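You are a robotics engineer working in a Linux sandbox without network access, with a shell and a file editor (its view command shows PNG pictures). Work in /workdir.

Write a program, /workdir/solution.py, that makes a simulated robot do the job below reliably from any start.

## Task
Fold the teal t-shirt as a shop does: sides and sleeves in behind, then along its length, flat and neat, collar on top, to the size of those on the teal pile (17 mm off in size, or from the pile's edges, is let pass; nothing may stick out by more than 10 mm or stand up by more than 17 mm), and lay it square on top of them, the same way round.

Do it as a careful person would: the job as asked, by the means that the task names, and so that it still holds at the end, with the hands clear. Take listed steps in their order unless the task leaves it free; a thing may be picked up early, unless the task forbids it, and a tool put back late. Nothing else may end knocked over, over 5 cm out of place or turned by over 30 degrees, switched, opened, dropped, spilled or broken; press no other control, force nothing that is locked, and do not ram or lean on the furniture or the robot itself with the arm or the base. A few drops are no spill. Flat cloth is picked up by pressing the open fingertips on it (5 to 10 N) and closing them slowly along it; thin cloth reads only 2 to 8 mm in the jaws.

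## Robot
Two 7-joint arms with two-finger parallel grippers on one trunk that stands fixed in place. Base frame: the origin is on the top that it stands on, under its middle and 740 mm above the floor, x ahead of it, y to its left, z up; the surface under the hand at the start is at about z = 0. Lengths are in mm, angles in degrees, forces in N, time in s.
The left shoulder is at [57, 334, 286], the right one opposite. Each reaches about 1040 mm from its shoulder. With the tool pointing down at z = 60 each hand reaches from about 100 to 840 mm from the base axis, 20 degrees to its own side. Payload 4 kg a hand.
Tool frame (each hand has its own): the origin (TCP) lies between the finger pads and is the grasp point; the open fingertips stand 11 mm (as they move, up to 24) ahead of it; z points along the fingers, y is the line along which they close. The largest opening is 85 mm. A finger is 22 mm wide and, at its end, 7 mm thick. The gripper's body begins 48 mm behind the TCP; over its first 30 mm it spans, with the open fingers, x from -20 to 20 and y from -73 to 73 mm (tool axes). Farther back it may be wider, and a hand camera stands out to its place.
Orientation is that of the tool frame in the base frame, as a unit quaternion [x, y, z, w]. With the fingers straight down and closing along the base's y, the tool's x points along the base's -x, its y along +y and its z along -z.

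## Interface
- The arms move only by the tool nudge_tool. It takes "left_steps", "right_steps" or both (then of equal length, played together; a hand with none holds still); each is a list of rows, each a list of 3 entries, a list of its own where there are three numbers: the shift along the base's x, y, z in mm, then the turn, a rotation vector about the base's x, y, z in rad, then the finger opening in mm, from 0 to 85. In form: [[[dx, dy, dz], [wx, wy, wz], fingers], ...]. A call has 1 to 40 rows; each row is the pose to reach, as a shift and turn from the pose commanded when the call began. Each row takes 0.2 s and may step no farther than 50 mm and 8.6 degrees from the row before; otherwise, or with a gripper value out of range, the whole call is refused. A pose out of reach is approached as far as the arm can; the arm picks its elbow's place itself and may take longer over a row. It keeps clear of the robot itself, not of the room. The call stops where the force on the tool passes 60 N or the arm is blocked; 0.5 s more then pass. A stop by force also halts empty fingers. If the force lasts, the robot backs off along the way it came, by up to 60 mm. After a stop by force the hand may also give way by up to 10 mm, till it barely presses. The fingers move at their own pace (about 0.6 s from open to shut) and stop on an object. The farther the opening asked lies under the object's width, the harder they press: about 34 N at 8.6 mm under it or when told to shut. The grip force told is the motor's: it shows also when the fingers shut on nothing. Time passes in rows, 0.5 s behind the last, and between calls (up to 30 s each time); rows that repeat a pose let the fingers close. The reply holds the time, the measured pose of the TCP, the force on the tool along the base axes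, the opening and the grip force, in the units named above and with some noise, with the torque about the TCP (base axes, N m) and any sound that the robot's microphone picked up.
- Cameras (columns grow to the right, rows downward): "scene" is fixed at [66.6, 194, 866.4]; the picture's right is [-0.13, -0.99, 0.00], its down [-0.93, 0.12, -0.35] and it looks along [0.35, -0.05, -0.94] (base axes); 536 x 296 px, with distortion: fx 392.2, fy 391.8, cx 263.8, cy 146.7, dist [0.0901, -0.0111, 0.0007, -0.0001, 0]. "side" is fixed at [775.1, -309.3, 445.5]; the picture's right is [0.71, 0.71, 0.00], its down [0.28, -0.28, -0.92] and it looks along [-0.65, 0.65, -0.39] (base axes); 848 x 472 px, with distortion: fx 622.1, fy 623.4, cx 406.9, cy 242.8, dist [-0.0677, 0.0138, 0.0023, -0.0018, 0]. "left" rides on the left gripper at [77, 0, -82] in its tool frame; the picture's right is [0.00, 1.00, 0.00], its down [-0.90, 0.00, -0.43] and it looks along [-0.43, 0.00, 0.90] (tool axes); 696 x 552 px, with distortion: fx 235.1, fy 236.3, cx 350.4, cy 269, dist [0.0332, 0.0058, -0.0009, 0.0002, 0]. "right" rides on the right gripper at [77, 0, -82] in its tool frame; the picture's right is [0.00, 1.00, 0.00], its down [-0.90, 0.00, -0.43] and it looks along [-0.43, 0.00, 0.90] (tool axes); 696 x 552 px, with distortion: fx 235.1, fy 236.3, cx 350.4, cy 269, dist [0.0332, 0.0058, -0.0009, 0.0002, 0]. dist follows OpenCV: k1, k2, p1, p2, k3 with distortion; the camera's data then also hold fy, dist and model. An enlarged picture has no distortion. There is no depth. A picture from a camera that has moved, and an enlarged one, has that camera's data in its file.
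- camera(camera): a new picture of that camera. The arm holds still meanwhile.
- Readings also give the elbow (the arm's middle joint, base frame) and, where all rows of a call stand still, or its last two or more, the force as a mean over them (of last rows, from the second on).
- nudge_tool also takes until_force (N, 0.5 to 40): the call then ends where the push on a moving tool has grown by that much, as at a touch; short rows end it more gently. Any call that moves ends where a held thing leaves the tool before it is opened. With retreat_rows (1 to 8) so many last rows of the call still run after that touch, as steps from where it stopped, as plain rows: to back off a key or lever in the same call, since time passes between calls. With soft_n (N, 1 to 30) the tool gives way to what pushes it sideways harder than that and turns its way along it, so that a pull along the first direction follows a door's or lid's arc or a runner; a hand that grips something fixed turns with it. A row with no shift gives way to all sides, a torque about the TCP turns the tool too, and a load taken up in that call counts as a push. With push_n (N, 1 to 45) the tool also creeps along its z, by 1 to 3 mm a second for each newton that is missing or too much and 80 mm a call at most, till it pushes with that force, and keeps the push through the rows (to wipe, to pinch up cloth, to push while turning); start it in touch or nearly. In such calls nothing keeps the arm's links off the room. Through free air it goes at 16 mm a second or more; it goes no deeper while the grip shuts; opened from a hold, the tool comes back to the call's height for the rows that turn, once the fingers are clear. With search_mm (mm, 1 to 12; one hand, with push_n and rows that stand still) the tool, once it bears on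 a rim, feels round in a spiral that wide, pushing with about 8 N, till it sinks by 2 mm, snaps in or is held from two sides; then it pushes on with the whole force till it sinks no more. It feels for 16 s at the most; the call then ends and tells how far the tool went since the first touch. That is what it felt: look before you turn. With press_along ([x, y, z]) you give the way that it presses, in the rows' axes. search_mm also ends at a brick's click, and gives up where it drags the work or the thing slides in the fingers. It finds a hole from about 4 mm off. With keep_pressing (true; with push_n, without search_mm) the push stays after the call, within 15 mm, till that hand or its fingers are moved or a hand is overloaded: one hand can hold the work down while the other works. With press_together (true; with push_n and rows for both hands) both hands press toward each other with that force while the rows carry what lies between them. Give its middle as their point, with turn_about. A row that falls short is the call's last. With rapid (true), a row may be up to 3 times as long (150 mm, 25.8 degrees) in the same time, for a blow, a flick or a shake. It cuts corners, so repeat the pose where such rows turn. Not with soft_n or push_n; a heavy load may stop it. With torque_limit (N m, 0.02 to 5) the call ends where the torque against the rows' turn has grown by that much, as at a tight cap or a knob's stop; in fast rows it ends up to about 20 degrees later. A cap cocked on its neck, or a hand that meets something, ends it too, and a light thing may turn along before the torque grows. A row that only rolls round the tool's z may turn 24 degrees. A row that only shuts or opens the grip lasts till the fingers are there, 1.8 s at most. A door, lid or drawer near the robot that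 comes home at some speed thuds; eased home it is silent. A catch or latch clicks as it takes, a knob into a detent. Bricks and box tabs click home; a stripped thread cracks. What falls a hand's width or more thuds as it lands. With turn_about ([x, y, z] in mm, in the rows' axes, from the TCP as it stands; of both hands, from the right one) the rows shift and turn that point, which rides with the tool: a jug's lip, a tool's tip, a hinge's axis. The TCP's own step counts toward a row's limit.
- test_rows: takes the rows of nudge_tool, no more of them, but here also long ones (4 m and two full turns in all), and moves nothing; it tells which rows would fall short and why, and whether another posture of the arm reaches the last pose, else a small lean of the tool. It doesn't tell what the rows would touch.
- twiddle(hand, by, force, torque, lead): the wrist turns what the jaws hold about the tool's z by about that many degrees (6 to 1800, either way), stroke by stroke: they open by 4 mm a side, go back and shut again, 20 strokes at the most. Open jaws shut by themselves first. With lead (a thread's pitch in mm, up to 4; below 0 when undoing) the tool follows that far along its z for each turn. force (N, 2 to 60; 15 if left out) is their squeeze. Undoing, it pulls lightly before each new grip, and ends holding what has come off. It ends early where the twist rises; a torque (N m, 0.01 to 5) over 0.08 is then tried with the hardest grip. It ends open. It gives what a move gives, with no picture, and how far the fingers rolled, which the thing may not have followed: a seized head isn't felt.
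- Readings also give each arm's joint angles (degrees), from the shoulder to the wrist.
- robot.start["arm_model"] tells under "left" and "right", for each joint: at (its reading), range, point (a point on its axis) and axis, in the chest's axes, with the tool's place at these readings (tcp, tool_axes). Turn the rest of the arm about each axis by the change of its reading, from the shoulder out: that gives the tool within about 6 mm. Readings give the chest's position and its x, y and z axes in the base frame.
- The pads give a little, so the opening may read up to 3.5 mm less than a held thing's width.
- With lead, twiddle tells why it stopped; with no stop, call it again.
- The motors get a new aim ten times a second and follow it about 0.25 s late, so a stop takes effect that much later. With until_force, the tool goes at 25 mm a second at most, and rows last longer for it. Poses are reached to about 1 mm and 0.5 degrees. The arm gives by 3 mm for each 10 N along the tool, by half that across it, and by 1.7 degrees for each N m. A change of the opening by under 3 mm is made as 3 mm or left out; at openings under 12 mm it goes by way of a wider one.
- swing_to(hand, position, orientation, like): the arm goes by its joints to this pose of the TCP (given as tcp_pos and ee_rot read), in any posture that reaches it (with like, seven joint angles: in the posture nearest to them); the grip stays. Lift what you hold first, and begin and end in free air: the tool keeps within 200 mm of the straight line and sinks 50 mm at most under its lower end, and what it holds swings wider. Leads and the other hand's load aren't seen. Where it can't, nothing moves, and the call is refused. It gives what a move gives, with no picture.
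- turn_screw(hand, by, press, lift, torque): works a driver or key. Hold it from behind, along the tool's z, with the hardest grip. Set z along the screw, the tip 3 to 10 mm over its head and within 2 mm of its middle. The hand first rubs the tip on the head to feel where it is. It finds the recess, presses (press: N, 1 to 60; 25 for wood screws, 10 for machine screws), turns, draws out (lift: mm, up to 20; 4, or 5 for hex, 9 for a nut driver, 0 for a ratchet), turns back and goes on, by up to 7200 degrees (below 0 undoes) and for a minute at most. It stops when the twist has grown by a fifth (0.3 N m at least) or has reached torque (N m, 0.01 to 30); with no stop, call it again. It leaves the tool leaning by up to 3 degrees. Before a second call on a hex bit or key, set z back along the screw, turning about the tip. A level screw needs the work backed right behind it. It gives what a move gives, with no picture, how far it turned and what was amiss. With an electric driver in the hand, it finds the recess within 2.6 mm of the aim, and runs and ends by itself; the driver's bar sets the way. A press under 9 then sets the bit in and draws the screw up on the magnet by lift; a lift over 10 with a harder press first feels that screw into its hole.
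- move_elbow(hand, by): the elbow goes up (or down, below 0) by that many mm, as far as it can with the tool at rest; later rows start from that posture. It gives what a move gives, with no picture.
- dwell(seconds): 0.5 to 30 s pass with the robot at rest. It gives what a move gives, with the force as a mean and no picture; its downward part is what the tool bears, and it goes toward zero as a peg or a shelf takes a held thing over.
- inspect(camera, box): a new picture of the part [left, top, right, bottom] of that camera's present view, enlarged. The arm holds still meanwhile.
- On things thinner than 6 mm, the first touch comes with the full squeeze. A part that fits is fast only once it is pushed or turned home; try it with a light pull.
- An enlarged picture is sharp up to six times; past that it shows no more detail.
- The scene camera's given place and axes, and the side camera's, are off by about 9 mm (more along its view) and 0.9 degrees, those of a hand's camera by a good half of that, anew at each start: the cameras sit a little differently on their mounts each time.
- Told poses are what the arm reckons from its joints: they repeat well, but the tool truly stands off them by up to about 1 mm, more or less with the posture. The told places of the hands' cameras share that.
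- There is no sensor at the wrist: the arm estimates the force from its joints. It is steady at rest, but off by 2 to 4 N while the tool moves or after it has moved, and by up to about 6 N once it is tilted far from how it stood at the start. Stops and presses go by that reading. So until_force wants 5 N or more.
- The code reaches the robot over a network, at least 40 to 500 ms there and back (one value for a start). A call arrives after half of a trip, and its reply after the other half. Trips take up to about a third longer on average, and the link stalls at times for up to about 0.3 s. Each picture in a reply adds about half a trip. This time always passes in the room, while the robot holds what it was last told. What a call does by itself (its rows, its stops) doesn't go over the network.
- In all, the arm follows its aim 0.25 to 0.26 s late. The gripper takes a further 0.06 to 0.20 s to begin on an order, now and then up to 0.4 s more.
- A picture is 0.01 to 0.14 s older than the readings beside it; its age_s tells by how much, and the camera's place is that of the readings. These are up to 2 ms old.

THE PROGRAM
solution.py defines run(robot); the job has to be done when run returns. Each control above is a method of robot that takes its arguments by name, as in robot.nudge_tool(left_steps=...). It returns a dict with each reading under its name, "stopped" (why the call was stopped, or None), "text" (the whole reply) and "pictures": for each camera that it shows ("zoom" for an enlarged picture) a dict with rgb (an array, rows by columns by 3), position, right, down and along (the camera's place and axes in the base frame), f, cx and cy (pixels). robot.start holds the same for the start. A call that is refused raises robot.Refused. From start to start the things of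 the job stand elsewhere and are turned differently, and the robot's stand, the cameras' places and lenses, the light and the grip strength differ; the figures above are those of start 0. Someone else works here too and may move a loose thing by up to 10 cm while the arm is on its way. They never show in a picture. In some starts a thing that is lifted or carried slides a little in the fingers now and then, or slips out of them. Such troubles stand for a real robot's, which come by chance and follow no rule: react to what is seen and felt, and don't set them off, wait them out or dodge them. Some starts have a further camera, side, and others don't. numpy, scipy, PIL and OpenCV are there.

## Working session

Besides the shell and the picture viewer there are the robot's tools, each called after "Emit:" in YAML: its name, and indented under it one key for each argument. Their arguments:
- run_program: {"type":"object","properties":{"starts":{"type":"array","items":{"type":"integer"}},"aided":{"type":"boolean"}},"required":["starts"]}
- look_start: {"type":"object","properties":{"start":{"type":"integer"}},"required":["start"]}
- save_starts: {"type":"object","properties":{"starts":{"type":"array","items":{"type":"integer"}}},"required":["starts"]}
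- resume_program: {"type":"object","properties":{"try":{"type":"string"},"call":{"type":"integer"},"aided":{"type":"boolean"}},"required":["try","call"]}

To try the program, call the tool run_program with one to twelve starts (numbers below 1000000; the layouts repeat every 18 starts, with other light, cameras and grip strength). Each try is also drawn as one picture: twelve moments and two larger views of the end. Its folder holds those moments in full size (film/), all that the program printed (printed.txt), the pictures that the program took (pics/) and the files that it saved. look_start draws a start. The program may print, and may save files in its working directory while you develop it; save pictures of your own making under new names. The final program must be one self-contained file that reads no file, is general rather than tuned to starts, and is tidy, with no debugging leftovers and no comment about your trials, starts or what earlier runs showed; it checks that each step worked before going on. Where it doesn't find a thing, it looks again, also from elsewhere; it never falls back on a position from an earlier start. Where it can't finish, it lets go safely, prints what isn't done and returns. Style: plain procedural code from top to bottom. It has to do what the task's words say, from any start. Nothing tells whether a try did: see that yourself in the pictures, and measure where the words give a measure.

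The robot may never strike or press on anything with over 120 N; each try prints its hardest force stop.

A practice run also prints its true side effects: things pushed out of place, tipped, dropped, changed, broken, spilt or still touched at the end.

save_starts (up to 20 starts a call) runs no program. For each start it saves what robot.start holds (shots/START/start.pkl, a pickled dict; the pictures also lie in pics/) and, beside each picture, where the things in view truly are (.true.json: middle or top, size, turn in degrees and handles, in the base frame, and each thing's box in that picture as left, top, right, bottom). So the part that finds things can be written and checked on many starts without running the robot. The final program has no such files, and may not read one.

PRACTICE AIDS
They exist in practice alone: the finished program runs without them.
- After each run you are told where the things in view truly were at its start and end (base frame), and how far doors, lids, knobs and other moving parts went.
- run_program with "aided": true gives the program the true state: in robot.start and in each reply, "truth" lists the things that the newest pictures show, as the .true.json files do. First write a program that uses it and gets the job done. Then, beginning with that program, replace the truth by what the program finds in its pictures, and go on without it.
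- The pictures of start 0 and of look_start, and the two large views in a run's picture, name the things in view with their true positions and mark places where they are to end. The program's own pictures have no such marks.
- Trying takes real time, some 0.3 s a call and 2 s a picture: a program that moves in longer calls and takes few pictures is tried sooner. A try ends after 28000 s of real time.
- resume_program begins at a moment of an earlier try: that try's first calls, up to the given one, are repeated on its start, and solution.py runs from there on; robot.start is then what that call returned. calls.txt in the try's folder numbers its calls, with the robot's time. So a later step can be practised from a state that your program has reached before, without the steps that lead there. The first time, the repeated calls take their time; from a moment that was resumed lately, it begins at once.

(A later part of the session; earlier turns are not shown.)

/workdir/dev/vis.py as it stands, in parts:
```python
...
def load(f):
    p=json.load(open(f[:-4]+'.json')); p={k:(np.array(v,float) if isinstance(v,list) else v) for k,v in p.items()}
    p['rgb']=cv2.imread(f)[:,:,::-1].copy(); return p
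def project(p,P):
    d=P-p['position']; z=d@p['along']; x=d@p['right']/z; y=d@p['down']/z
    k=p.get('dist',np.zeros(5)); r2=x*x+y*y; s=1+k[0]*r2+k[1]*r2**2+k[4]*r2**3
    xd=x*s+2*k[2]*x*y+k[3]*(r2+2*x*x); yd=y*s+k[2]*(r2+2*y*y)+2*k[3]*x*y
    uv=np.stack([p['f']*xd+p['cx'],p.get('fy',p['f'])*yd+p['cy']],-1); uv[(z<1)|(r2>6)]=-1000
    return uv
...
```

```bash
cd /workdir; ls; ls runs; cat dev/lib0.py; cat dev/e6.py
```

```text
dev
pics
runs
shots
solution.py
start0
002_start0
003_start0
003_start13
003_start7
003_start9
004_start0
004_start11
004_start13
004_start16
004_start7
004_start9
005_start0
005_start11
005_start12
005_start13
005_start14
005_start16
005_start2
005_start3
005_start4
005_start6
005_start7
005_start8
006_start0
006_start1
006_start2
006_start3
006_start4
006_start5
006_start6
006_start7
007_start0
007_start1
007_start11
007_start12
007_start13
007_start17
007_start2
007_start4
007_start5
007_start7
007_start8
007_start9
import time, pickle
import numpy as np, cv2
from scipy.spatial.transform import Rotation as Rot

HANDS = ('left', 'right')
DOWN = Rot.from_quat([0, 1, 0, 0])
cmd = {}
last = {}

def pose(yaw, lean=(0, 0)):
    """tool down, turned by yaw (deg); lean: horizontal direction of the wrist, its length the angle (deg)"""
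    return Rot.from_rotvec(np.radians([-lean[1], lean[0], 0])) * Rot.from_euler('z', yaw, degrees=True) * DOWN

def log(*a):
    with open('log.txt', 'a') as f:
        print(*a, file=f)

def sync(r, hands=HANDS):
    last.update(r)
    for h in hands:
        g = cmd[h][2] if h in cmd else (min(85., r[h + '_finger_gap']) if r[h + '_gripper_force'] < 5 else 0.)
        cmd[h] = (np.array(r[h + '_tcp_pos'], float), Rot.from_quat(r[h + '_ee_rot']), g)

def brief(r):
    s = 't=%.1f ' % r['clock']
    for h in HANDS:
        s += '| %s %.0f,%.0f,%.1f Fz%.1f gap %.1f/%.0f ' % (h[0], *r[h + '_tcp_pos'], r[h + '_ft_force'][2], r[h + '_finger_gap'], r[h + '_gripper_force'])
    return s + str(r['stopped'] or '')

def play(robot, paths, **kw):
    n = len(next(iter(paths.values())))
    for i in range(0, n, 40):
        args = {}
        for h, p in paths.items():
            p0, r0, _ = cmd[h]
            args[h + '_steps'] = [[[float(v) for v in q - p0], [float(v) for v in (r * r0.inv()).as_rotvec()], float(g)] for q, r, g in p[i:i + 40]]
        r = robot.nudge_tool(**args, **kw)
        last.update(r)
        for h, p in paths.items():
            q, rr, g = p[i:i + 40][-1]
            cmd[h] = (np.array(q, float), rr, g)
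        o = {h[0]: np.round(np.array(r[h + '_tcp_pos']) - cmd[h][0]).tolist() for h in paths}
        bad = max(np.abs(v).max() for v in o.values()) > 4
        sync(r, list(paths))
        log(brief(r), o if bad else '')
        extra = [l for l in r['text'].split('\n') if not l.startswith(('left_', 'right_', 'chest', 'clock', 'left joints', 'right joints'))]
        if extra: log('   TEXT', extra)
        if r['stopped']:
            break
    return r

def line(h_start, goal, n):
    p0, r0, g0 = h_start
    p1, r1, g1 = goal
    w = (r1 * r0.inv()).as_rotvec()
    return [(p0 + (np.array(p1) - p0) * k / n, Rot.from_rotvec(w * k / n) * r0, g1) for k in range(1, n + 1)]

def fill(h, g):
    return tuple(cmd[h][i] if (i >= len(g) or g[i] is None) else (np.array(g[i], float) if i == 0 else g[i]) for i in range(3))

def go(robot, step=45, hold=0, opts={}, **goals):
    goals = {h: fill(h, g) for h, g in goals.items()}
    n = 1
    for h, g in goals.items():
        n = max(n, np.linalg.norm(g[0] - cmd[h][0]) / step, np.degrees((g[1] * cmd[h][1].inv()).magnitude()) / 8.3)
    n = int(np.ceil(n))
    return play(robot, {h: line(cmd[h], g, n) + [g] * hold for h, g in goals.items()}, **opts)

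def snap(robot, *cams):
    for c in cams:
        r = robot.camera(camera=c)
    return r

def unit(v):
    v = np.array(v, float)
    return v / np.linalg.norm(v)

def ang(v):
    return np.degrees(np.arctan2(v[1], v[0]))

def dirv(a):
    return np.array([np.cos(np.radians(a)), np.sin(np.radians(a)), 0.])

Z = np.array([0, 0, 1.])
TIP = 24.

def tcp(tip, rot):
    return np.array(tip, float) - TIP * rot.apply([0, 0, 1])

def track(robot, keys, step=45, hold=0, **kw):
    """keys: list of {hand: (tip, rot, gap)} passed in one call"""
    hands = [h for h in keys[0] if h in HANDS]
    cur = {h: cmd[h] for h in hands}
    paths = {h: [] for h in hands}
    for k in keys:
        g = {h: (tcp(k[h][0], k[h][1]), k[h][1], k[h][2]) for h in hands}
        n = k.get('n', 1)
        for h in hands:
            n = max(n, np.linalg.norm(g[h][0] - cur[h][0]) / k.get('step', step), np.degrees((g[h][1] * cur[h][1].inv()).magnitude()) / 8.3)
        n = int(np.ceil(n))
        for h in hands:
            paths[h] += line(cur[h], g[h], n)
        cur = g
    for h in hands:
        paths[h] += [cur[h]] * hold
    return play(robot, paths, **kw)

STARTS = [[371,119],[301,131],[339,79],[387,34],[322,59],[324,143],[320,54],[352,103],[342,27],[299,94],[301,80],[370,96],[355,99],[361,96],[344,73],[386,96],[381,65],[322,71]]
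def shirt_truth(r):
    return [t for t in r['truth'] if t['name'] == 'teal t-shirt'][0]
def layout(r):
    c = shirt_truth(r)['centre'][:2]
    return int(np.argmin([np.hypot(c[0] - a, c[1] - b) for a, b in STARTS]))

def tip_of(h):
    return cmd[h][0] + TIP * cmd[h][1].apply([0, 0, 1])
def off(r):
    return {h: np.round(np.array(r[h + '_tcp_pos']) - cmd[h][0]).tolist() for h in HANDS}
def run(robot):
    sync(robot.start)
    t0=time.time()
    k=layout(robot.start)
    V=dict(gap=44,taut=8,tilt=0,d1=20,d2=12,path=0,g3=52,F3=9,half=74,t3=2,U=(35,15),step=30,s3=30)
    V.update({0:{},1:dict(taut=14,g3=62),2:dict(taut=3,g3=44,half=80),5:dict(path=1,half=68),4:dict(tilt=10,t3=6),7:dict(path=1,taut=14,step=48,s3=48,g3=62,half=80),
       8:dict(gap=38,d2=0,g3=44),9:dict(gap=52,d2=25,g3=70),11:dict(tilt=10,path=1,U=(25,15),half=80),12:dict(step=48,U=(30,25),t3=6,s3=48),13:dict(d1=40,taut=20,F3=12,half=80),17:dict(taut=8,d2=0,g3=62,F3=6)}[k])
    log(V)
    T=shirt_truth(robot.start); c=np.array(T['own_corners']); c[:,2]=0
    hem=(c[0]+c[1])/2; v=unit(c[1]-c[0]); u=np.cross(v,Z); a=ang(u)
    pile=max([t for t in robot.start['truth'] if t['name'].startswith('folded')],key=lambda t:t['centre'][2])
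    HALF=99; g=V['gap']; hp=g/2-3
    def rel(P,o,u): 
        P=np.array(P); return np.round(np.c_[(P-o)@u,(P-o)@np.cross(Z,u),P[:,2]]).astype(int).tolist()
    def look():
        r=track(robot,[dict(left=([400,hem[1],370],pose(180),g),right=([330,-280,250],pose(-180),g))])
        r=snap(robot,'left'); T=shirt_truth(r); log('LOOK',rel(T['own_corners']+[T['neck']],hem,u),T['top_z'],T['lies_open'],round(time.time()-t0)); return T
    r=robot.swing_to(hand='left',position=[480,200,250],orientation=list(pose(180).as_quat()),like=[0,25,-10,90,5,70,-20]); sync(r)
    r=robot.swing_to(hand='right',position=[300,-120,220],orientation=list(pose(180).as_quat()),like=[40,15,0,100,0,70,-45]); sync(r)
    for side in (-1,1):
        out=side*v
        d=V['d1'] if side<0 else V['d2']
        shift=np.zeros(3)
        if side<0:
            shift=np.array([np.clip(590-hem[0],-30,50),min(0,95-(hem[1]+T['neck'][1])/2+d),0])
        def key(s,z,tilt,gap,taut=0,f=0,**kw):
            base=hem+out*(HALF+s)+z*Z+shift*f
            return dict(left=(base-u*(20-taut/2),pose(180+a,tilt*out[:2]),gap),right=(base-u*(402+taut/2),pose(180+a,tilt*out[:2]),gap),**kw)
        t=V['taut']; tl=V['tilt']
        r=track(robot,[key(0,60,0,g),key(0,8,0,g),key(0,-2,0,g,n=2)])
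        play(robot,{h:[(cmd[h][0],cmd[h][1],gg) for gg in [g,g/2,0]] for h in HANDS},push_n=8)
        r=track(robot,[key(0,15,0,0),key(-70,100,0,0,t,.4),key(-168,181-hp,0,0,t,1)],hold=1)
        log('GRIP',last['left_finger_gap'],last['right_finger_gap'])
        snap(robot,'left','side')
        e=d-hp
        if V['path']==0:
            P=[(-160,154-hp,0),(-125,129-hp,.4),(e-101,83-hp,.8),(e-39,55-hp,1),(e,8,1)]
        else:
            P=[(-155,154-hp,0),(-110,125-hp,.4),(e-70,75-hp,.8),(e-25,25,1),(e,8,1)]
        r=track(robot,[key(s,z,tl*f,0,t,1) for s,z,f in P],step=V['step'])
        snap(robot,'left')
        track(robot,[key(e,10,tl,g,t,1,n=2),key(e+5,45,tl,g,t,1,n=2),key(e+5,120,0,g,t,1)])
        hem=hem+out*d+shift
        T=look()
        neck=np.array(T['neck'])*[1,1,0]
        if side<0:
            c1=np.array(T['own_corners'][1])*[1,1,0]
            a=ang(c1-neck)-np.degrees(np.arctan2(166.5,435)); u=dirv(a); v=dirv(a+90); hem=c1-166.5*v
        else:
            hem=hem+v*((neck-hem)@v)
    S={'left':1,'right':-1}; U=V['U']
    def key(mid,a,z,Vt,gap,half,**kw):
        u=dirv(a); v=dirv(a+90)
        return dict({h:(mid+S[h]*(half-10)*v+(z+11*np.sin(np.radians(U[i])))*Z,Rot.from_rotvec(np.radians(Vt[i])*v)*pose(a+90,S[h]*U[i]*v[:2]),gap) for i,h in enumerate(HANDS)},**kw)
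    mid=hem-u*212; g=V['g3']; H=V['half']+6; H2=H+V['t3']/2; hp=g/2-4; O=(0,0)
    r=track(robot,[key(mid,a,150,O,g,130),key(mid,a,50,O,g,H),key(mid,a,12,O,g,H),key(mid,a,3-(g/52)**2*3,O,g,H,n=2)])
    play(robot,{h:[(cmd[h][0],cmd[h][1],gg) for gg in [g,g/2,0]] for h in HANDS},push_n=V['F3'],press_along=[0,0,-1])
    r=track(robot,[key(mid,a,20,O,0,H),key(mid,a,130,O,0,H2)],step=V['s3'])
    log('GRIP',last['left_finger_gap'],last['right_finger_gap'])
    snap(robot,'side')
    r=track(robot,[key(mid,a,300-hp,O,0,H2)],step=V['s3'],hold=1)
    snap(robot,'side','right')
    b=pile['yaw']-90; pu=dirv(b); pc=np.array(pile['centre'])*[1,1,0]; far=pc+pu*114
    r=track(robot,[key(far-pu*255,b,300-hp,(25,35),0,H2),key(far-pu*255,b,240-hp,(25,35),0,H2)],step=40)
    r=track(robot,[key(far-pu*175,b,230-hp,(20,32),0,H2),key(far-pu*90,b,160-hp,(10,26),0,H2),key(far-pu*hp,b,60,(0,20),0,H2)],step=V['s3'])
    snap(robot,'right')
    r=track(robot,[key(far-pu*hp,b,64,(0,20),44,H2,n=2),key(far-pu*(hp-10),b,100,(0,20),44,H2,n=2),key(far-pu*40,b,200,O,44,120)])
    track(robot,[dict(left=([430,100,300],pose(90),85),right=(pc+pu*5+[0,0,250],pose(180+b),85))])
    r=snap(robot,'right','scene')
    T=shirt_truth(r); log('END',rel(T['own_corners']+[T['neck']],pc,pu),rel(T['corners'],pc,pu),T['top_z'],T['lies_open'],round(time.time()-t0))
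    track(robot,[dict(right=(pc+pu*200+[0,0,90],pose(180+b,25*pu[:2]),85))]); snap(robot,'right')
```

```bash
cd /workdir; ls runs/007_start1 runs/007_start1/pics runs/007_start1/film; cat dev/vis.py dev/mont.py dev/orth.py; cat runs/007_start1/log.txt | head -60
```

```text
runs/007_start1:
calls.txt
film
film.png
log.txt
pics
printed.txt
solution.py

runs/007_start1/film:
00_0s.png
01_7s.png
02_26s.png
03_31s.png
04_40s.png
05_47s.png
06_57s.png
07_62s.png
08_69s.png
09_76s.png
10_85s.png
11_88s.png

runs/007_start1/pics:
000_left.json
000_left.png
000_right.json
000_right.png
000_scene.json
000_scene.png
000_side.json
000_side.png
009_left.json
009_left.png
010_side.json
010_side.png
013_left.json
013_left.png
016_left.json
016_left.png
022_left.json
022_left.png
023_side.json
023_side.png
026_left.json
026_left.png
030_left.json
030_left.png
036_side.json
036_side.png
038_side.json
038_side.png
039_right.json
039_right.png
043_right.json
043_right.png
047_right.json
047_right.png
048_scene.json
048_scene.png
050_right.json
050_right.png
import numpy as np, cv2, json, pickle
def load(f):
    p=json.load(open(f[:-4]+'.json')); p={k:(np.array(v,float) if isinstance(v,list) else v) for k,v in p.items()}
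    p['rgb']=cv2.imread(f)[:,:,::-1].copy(); return p
def project(p,P):
    d=P-p['position']; z=d@p['along']; x=d@p['right']/z; y=d@p['down']/z
    k=p.get('dist',np.zeros(5)); r2=x*x+y*y; s=1+k[0]*r2+k[1]*r2**2+k[4]*r2**3
    xd=x*s+2*k[2]*x*y+k[3]*(r2+2*x*x); yd=y*s+k[2]*(r2+2*y*y)+2*k[3]*x*y
    uv=np.stack([p['f']*xd+p['cx'],p.get('fy',p['f'])*yd+p['cy']],-1); uv[(z<1)|(r2>6)]=-1000
    return uv
def ortho(p,z=2,x0=50,x1=700,y0=-600,y1=500,res=1.,grid=True):
    xs=np.arange(x1,x0,-res); ys=np.arange(y1,y0,-res)
    X,Y=np.meshgrid(xs,ys,indexing='ij')
    uv=project(p,np.stack([X,Y,np.full_like(X,z)],-1)).astype(np.float32)
    im=cv2.remap(p['rgb'],uv[...,0],uv[...,1],cv2.INTER_CUBIC)[:,:,::-1].copy()
    if grid:
        for x in range(int(np.ceil(x0/50))*50,int(x1),50):
            for y in range(int(np.ceil(y0/50))*50,int(y1),50):
                cv2.drawMarker(im,(int((y1-y)/res),int((x1-x)/res)),(0,255,255),cv2.MARKER_CROSS,5,1)
            cv2.putText(im,str(x),(0,int((x1-x)/res)),0,0.35,(255,255,255),1)
        for y in range(int(np.ceil(y0/50))*50,int(y1),50): cv2.putText(im,str(y),(int((y1-y)/res)-10,10),0,0.35,(255,255,255),1)
    return im
import sys, cv2, numpy as np, os
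out=sys.argv[1]; cols=int(sys.argv[2]); W=int(sys.argv[3]); fs=sys.argv[4:]
ims=[]
for f in fs:
    crop=None
    if ':' in f:
        f,c=f.split(':'); crop=[int(v) for v in c.split(',')]
    im=cv2.imread(f)
    if crop: im=im[crop[1]:crop[3],crop[0]:crop[2]]
    im=cv2.resize(im,(W,int(im.shape[0]*W/im.shape[1])),interpolation=cv2.INTER_AREA if W<im.shape[1] else cv2.INTER_CUBIC)
    cv2.putText(im,os.path.basename(f)[:-4],(3,14),0,0.5,(0,255,255),1)
    ims.append(im)
rows=[]
for i in range(0,len(ims),cols):
    r=ims[i:i+cols]; H=max(a.shape[0] for a in r)
    r=[np.pad(a,((0,H-a.shape[0]),(0,0),(0,0))) for a in r]
    r+= [np.zeros_like(r[0])]*(cols-len(r))
    rows.append(np.hstack(r))
cv2.imwrite(out,np.vstack(rows))
import sys; sys.path.insert(0,'dev')
from vis import *
import os
# usage: out cols res x0,x1,y0,y1 files
out=sys.argv[1]; cols=int(sys.argv[2]); res=float(sys.argv[3]); b=[float(v) for v in sys.argv[4].split(',')]
z=b[4] if len(b)>4 else 4
ims=[]
for f in sys.argv[5:]:
    a=ortho(load(f),z,b[0],b[1],b[2],b[3],res); cv2.putText(a,f.split('/')[1]+' '+os.path.basename(f)[:-4],(30,25),0,0.5,(0,255,255),1); ims.append(a)
while len(ims)%cols: ims.append(np.zeros_like(ims[0]))
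cv2.imwrite(out,np.vstack([np.hstack(ims[i:i+cols]) for i in range(0,len(ims),cols)]))
{'gap': 44, 'taut': 14, 'tilt': 0, 'd1': 20, 'd2': 12, 'path': 0, 'g3': 62, 'F3': 9, 'half': 74, 't3': 2, 'U': (35, 15), 'step': 30, 's3': 30}
t=19.4 | l 518,42,24.0 Fz5.2 gap 44.4/0 | r 136,24,23.8 Fz7.3 gap 44.8/1  
t=26.2 | l 518,41,26.3 Fz7.8 gap 3.7/18 | r 136,25,26.0 Fz7.6 gap 3.7/41  
t=28.4 | l 564,196,181.5 Fz-1.1 gap 3.7/18 | r 171,172,183.0 Fz0.6 gap 3.7/41  
GRIP 3.7 3.7
t=31.4 | l 576,25,32.1 Fz0.3 gap 3.7/18 | r 179,6,32.9 Fz0.5 gap 3.7/41  
t=33.3 | l 574,21,143.8 Fz0.3 gap 43.7/0 | r 179,-1,143.7 Fz-0.7 gap 43.7/0  
t=35.8 | l 401,106,394.7 Fz0.7 gap 43.7/0 | r 330,-280,273.3 Fz-0.5 gap 43.7/0  
LOOK [[0, -42, 2], [-10, 169, 2], [-360, 239, 3], [-334, 34, 1], [-429, -11, 2]] 18.0 0.79 224
t=39.8 | l 552,206,24.2 Fz5.9 gap 43.7/0 | r 171,171,23.9 Fz3.6 gap 44.0/0  
t=46.8 | l 553,205,26.2 Fz8.6 gap 3.3/41 | r 172,172,25.9 Fz8.0 gap 4.1/12  
t=49.1 | l 572,40,182.6 Fz-0.2 gap 3.3/41 | r 180,1,182.3 Fz-0.8 gap 4.1/11  
GRIP 3.3 4.1
t=52.0 | l 559,199,32.4 Fz1.5 gap 3.3/41 | r 165,163,32.3 Fz1.1 gap 4.1/11  
t=54.0 | l 559,205,143.5 Fz-0.8 gap 44.0/0 | r 163,167,144.1 Fz-0.9 gap 44.0/0  
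t=57.0 | l 400,121,394.5 Fz0.7 gap 44.0/0 | r 330,-280,274.0 Fz0.6 gap 44.0/0  
LOOK [[2, -56, 2], [0, 51, 2], [-347, -35, 5], [-324, 39, 1], [-423, 4, 2]] 28.0 0.55 550
t=62.1 | l 360,189,24.6 Fz3.5 gap 62.2/0 | r 376,30,24.7 Fz1.2 gap 62.2/1  
t=68.5 | l 361,189,29.0 Fz9.4 gap 6.7/11 | r 376,32,29.7 Fz8.8 gap 6.7/24  {'l': [1.0, -0.0, 4.0], 'r': [0.0, 2.0, 5.0]}
t=70.1 | l 359,190,154.0 Fz1.5 gap 6.3/11 | r 375,27,150.3 Fz-1.6 gap 6.3/23  {'l': [-1.0, 0.0, -2.0], 'r': [-0.0, -2.0, -6.0]}
GRIP 6.3 6.3
t=72.2 | l 361,190,298.5 Fz0.8 gap 6.3/10 | r 375,28,299.5 Fz-1.7 gap 6.3/22  
t=75.9 | l 234,-205,236.8 Fz2.1 gap 6.3/10 | r 211,-365,233.9 Fz-1.3 gap 5.9/22  
t=78.8 | l 452,-242,85.8 Fz-0.3 gap 6.3/10 | r 432,-404,84.7 Fz-1.0 gap 5.9/22  
t=81.7 | l 446,-201,226.3 Fz1.9 gap 44.4/0 | r 404,-437,225.9 Fz-0.1 gap 44.0/0  
t=84.5 | l 430,100,324.8 Fz0.2 gap 85.1/0 | r 357,-312,274.8 Fz-0.7 gap 85.1/0  
END [[-93, -106, 30], [-93, 64, 51], [-45, -4, 48], [-32, -12, 48], [-96, 1, 49]] [[108, -95, 68], [113, 86, 61], [-89, 99, 37], [-87, -113, 22]] 74.0 0.31 976
t=87.6 | l 430,99,324.4 Fz0.4 gap 85.1/0 | r 557,-349,112.0 Fz-2.0 gap 85.1/0  
```

```bash
cd /workdir; python3 dev/mont.py /tmp/a.png 4 480 $(for s in 0 1 2 4 5 7 8 9 11 12 13 17; do ls runs/007_start$s/pics/*_right.png | tail -2 | head -1; done | sed 's/$/:130,30,570,470/'); python3 dev/mont.py /tmp/b.png 4 480 $(for s in 0 1 2 4 5 7 8 9 11 12 13 17; do ls runs/007_start$s/pics/*_right.png | tail -1; done)
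```

```text
(no output)
```

View /tmp/a.png

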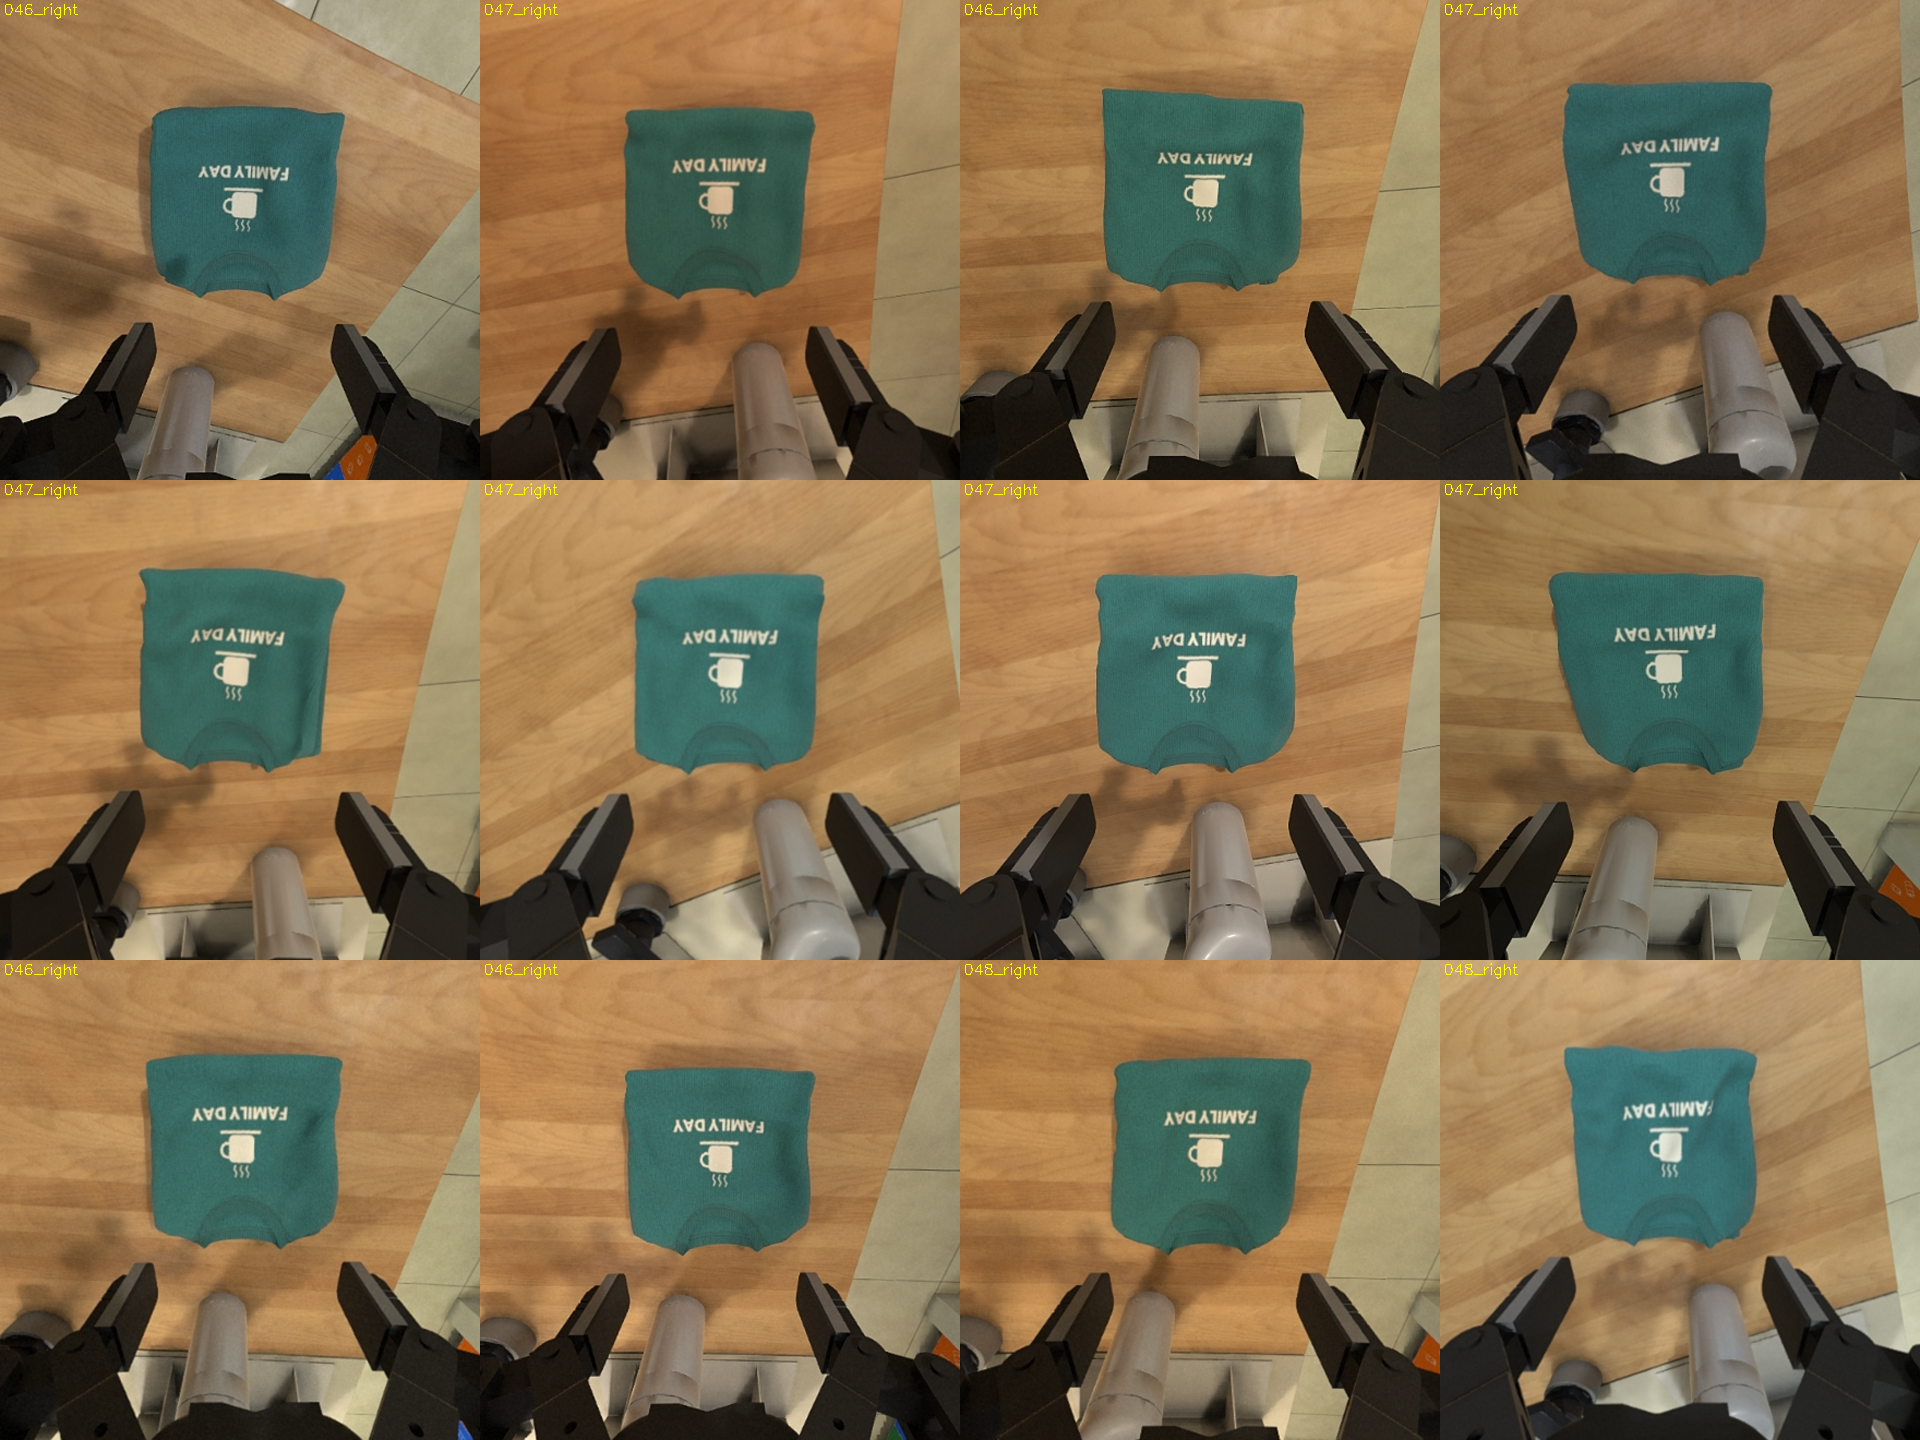

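View /workdir/runs/007_start1/film.png

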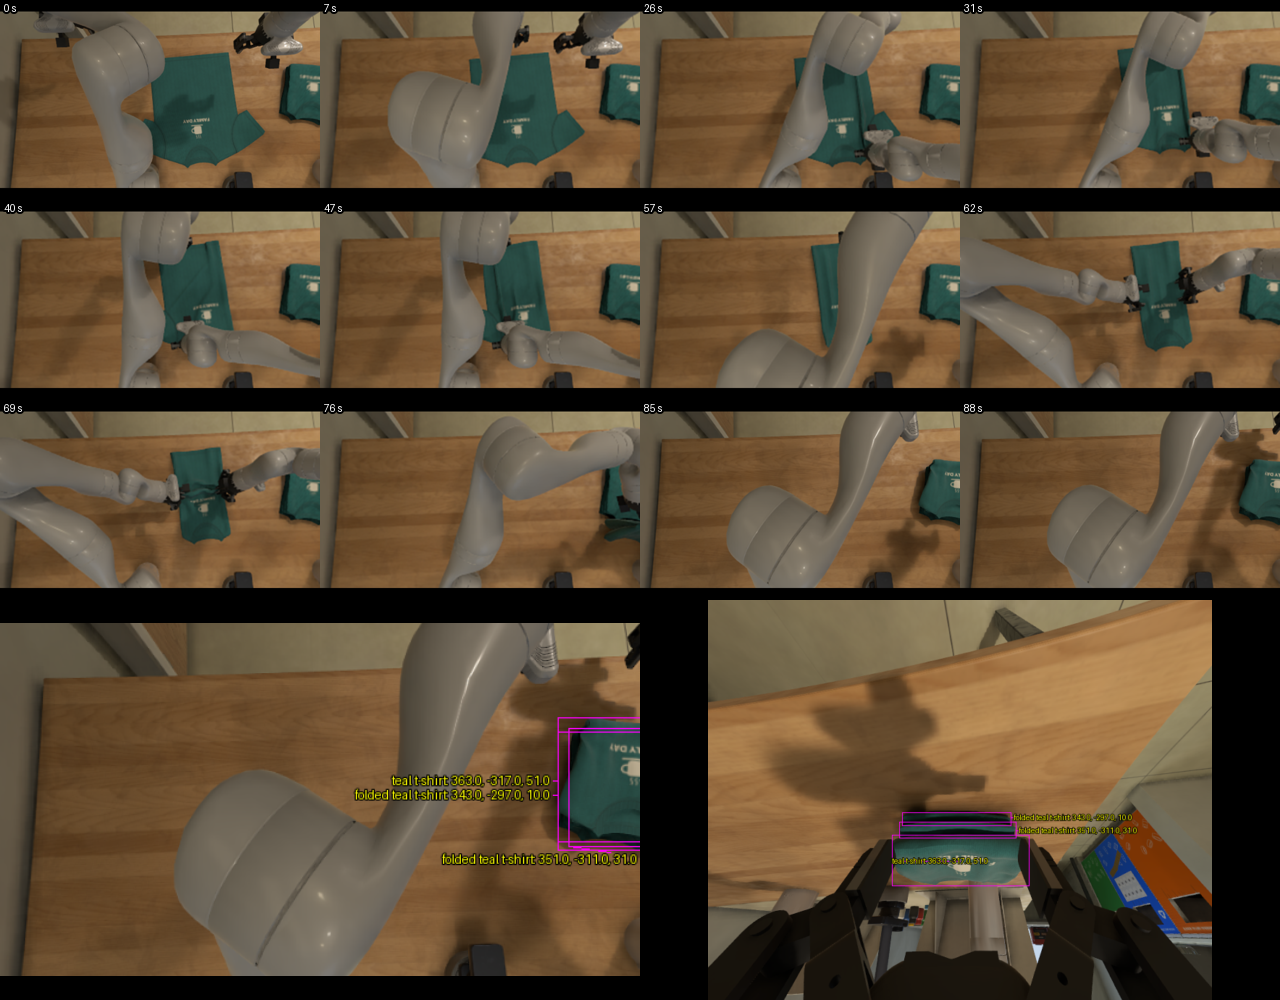

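```bash
cd /workdir; cat > dev/endview.py <<'E'
import sys,glob,json,pickle; sys.path.insert(0,'dev')
from vis import *
# usage: out run starts...
out=sys.argv[1]; run=sys.argv[2]; ims=[]
for s in sys.argv[3:]:
    T=json.load(open(glob.glob('shots/%d/pics/*left.true.json'%(int(s)%18))[0]))
    T=[t for f in glob.glob('shots/%d/pics/*.true.json'%(int(s)%18)) for t in (lambda j: j if isinstance(j,list) else j.get('things',j))(json.load(open(f)))]
    pile=max([t for t in T if t['name'].startswith('folded')],key=lambda t:t['centre'][2])
    b=np.radians(pile['yaw']-90); u=np.array([np.cos(b),np.sin(b),0]); v=np.array([-np.sin(b),np.cos(b),0]); c=np.array(pile['centre'])*[1,1,0]
    f=sorted(glob.glob('runs/%s_start%s/pics/*_right.png'%(run,s)))[-2]; p=load(f)
    res=.7; g=np.arange(160,-160,-res); U,V=np.meshgrid(g,g,indexing='ij')
    P=c+U[...,None]*u+V[...,None]*v+[0,0,55]
    uv=project(p,P).astype(np.float32); im=cv2.remap(p['rgb'],uv[...,0],uv[...,1],cv2.INTER_CUBIC)[:,:,::-1].copy()
    px=lambda a,b:(int((160-b)/res),int((160-a)/res))
    cv2.rectangle(im,px(114.5,94.5),px(-114.5,-94.5),(0,255,255),1); cv2.rectangle(im,px(131.5,111.5),px(-131.5,-111.5),(0,0,255),1)
    cv2.putText(im,s,(5,15),0,.6,(255,255,255),2); ims.append(im)
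while len(ims)%4: ims.append(np.zeros_like(ims[0]))
cv2.imwrite(out,np.vstack([np.hstack(ims[i:i+4]) for i in range(0,len(ims),4)]))
E
ls shots/0 shots/0/pics; python3 dev/endview.py /tmp/a.png 007 0 1 2 4 5 7 8 9 11 12 13 17; for s in 0 1 2 4 5 7 8 9 11 12 13 17; do grep END runs/007_start$s/log.txt; done; cat runs/007_start1/printed.txt; cat shots/0/pics/000_left.true.json | head -c 2500
```

```text
shots/0:
pics
start.pkl

shots/0/pics:
000_left.json
000_left.png
000_left.true.json
000_right.json
000_right.png
000_right.true.json
000_scene.json
000_scene.png
000_scene.true.json
000_side.json
000_side.png
000_side.true.json
END [[-85, -105, 29], [-82, 117, 21], [-48, -3, 47], [-46, -21, 48], [-105, 5, 43]] [[-83, -112, 40], [110, -101, 61], [101, 96, 51], [-77, 123, 12]] 72.0 0.33 941
END [[-93, -106, 30], [-93, 64, 51], [-45, -4, 48], [-32, -12, 48], [-96, 1, 49]] [[108, -95, 68], [113, 86, 61], [-89, 99, 37], [-87, -113, 22]] 74.0 0.31 976
END [[-101, -88, 48], [-83, 82, 54], [-53, 14, 47], [-56, -11, 47], [-100, 7, 45]] [[105, -93, 55], [118, 100, 58], [-75, 127, 50], [-98, -100, 45]] 75.0 0.33 777
END [[-94, -52, 54], [-83, 91, 51], [-57, 33, 47], [-40, -7, 47], [-96, 8, 48]] [[111, -89, 53], [108, 104, 60], [-75, 128, 35], [-90, -96, 51]] 73.0 0.33 990
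END [[-92, -66, 51], [-80, 69, 51], [-51, 10, 47], [-38, -4, 47], [-97, 13, 45]] [[110, -96, 60], [115, 95, 61], [-69, 126, 46], [-82, -110, 45]] 77.0 0.32 886
END [[-91, -98, 55], [-93, 88, 54], [-47, -15, 58], [-40, -8, 46], [-99, -5, 46]] [[109, -95, 60], [109, 84, 55], [-88, 107, 46], [-85, -108, 31]] 75.0 0.31 881
END [[-90, -69, 48], [-85, 79, 50], [-62, 11, 47], [-62, -34, 47], [-103, 4, 43]] [[112, -95, 62], [105, 96, 47], [-76, 127, 47], [-76, -119, 38]] 80.0 0.33 877
END [[-104, -48, 56], [-87, 105, 36], [-44, 34, 47], [-35, 18, 47], [-92, 7, 49]] [[-100, -84, 45], [110, -82, 56], [114, 114, 56], [-79, 120, 10]] 74.0 0.32 946
END [[-95, -75, 50], [-92, 102, 38], [-44, -18, 49], [-40, -2, 47], [-97, 1, 47]] [[-86, -107, 46], [107, -100, 61], [111, 93, 63], [-87, 112, 36]] 79.0 0.32 868
END [[-92, -84, 50], [-94, 76, 56], [-42, -12, 50], [-44, -2, 47], [-97, -4, 48]] [[-68, -126, 40], [112, -98, 57], [112, 87, 65], [-86, 109, 33]] 78.0 0.32 879
END [[-92, -76, 57], [-91, 83, 52], [-49, -5, 47], [-33, 6, 47], [-96, -5, 50]] [[-91, -106, 37], [109, -106, 59], [111, 82, 64], [-83, 110, 41]] 77.0 0.32 1019
END [[-100, -46, 57], [-81, 84, 52], [-45, 2, 52], [-45, 18, 47], [-96, 6, 49]] [[108, -82, 59], [114, 103, 59], [-76, 123, 38], [-93, -87, 51]] 75.0 0.31 937
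{"time_s": 0.0, "things": [{"name": "teal t-shirt", "centre": [371.0, 119.0, 2.0], "corners": [[597.0, -55.0, 2.0], [608.0, 278.0, 2.0], [264.0, 375.0, 3.0], [248.0, -129.0, 3.0]], "top_z": 8.0, "own_corners": [[597.0, -55.0, 2.0], [608.0, 278.0, 2.0], [264.0, 375.0, 3.0], [248.0, -129.0, 3.0]], "lies_open": 1.0, "neck": [168.0, 126.0, 2.0], "box": [-10, -45, 398, 291]}, {"name": "folded teal t-shirt", "centre": [419.0, -300.0, 31.0], "size": [189.0, 229.0, 21.0], "yaw": 110.0, "tilt": 0, "foot_top_z": [21.0, 42.0], "box": [-28, 154, 53, 267]}, {"name": "folded teal t-shirt", "centre": [406.0, -299.0, 10.0], "size": [189.0, 229.0, 21.0], "yaw": 107.0, "tilt": 0, "foot_top_z": [-2.0, 22.0], "box": [-30, 122, 65, 242]}]}
```

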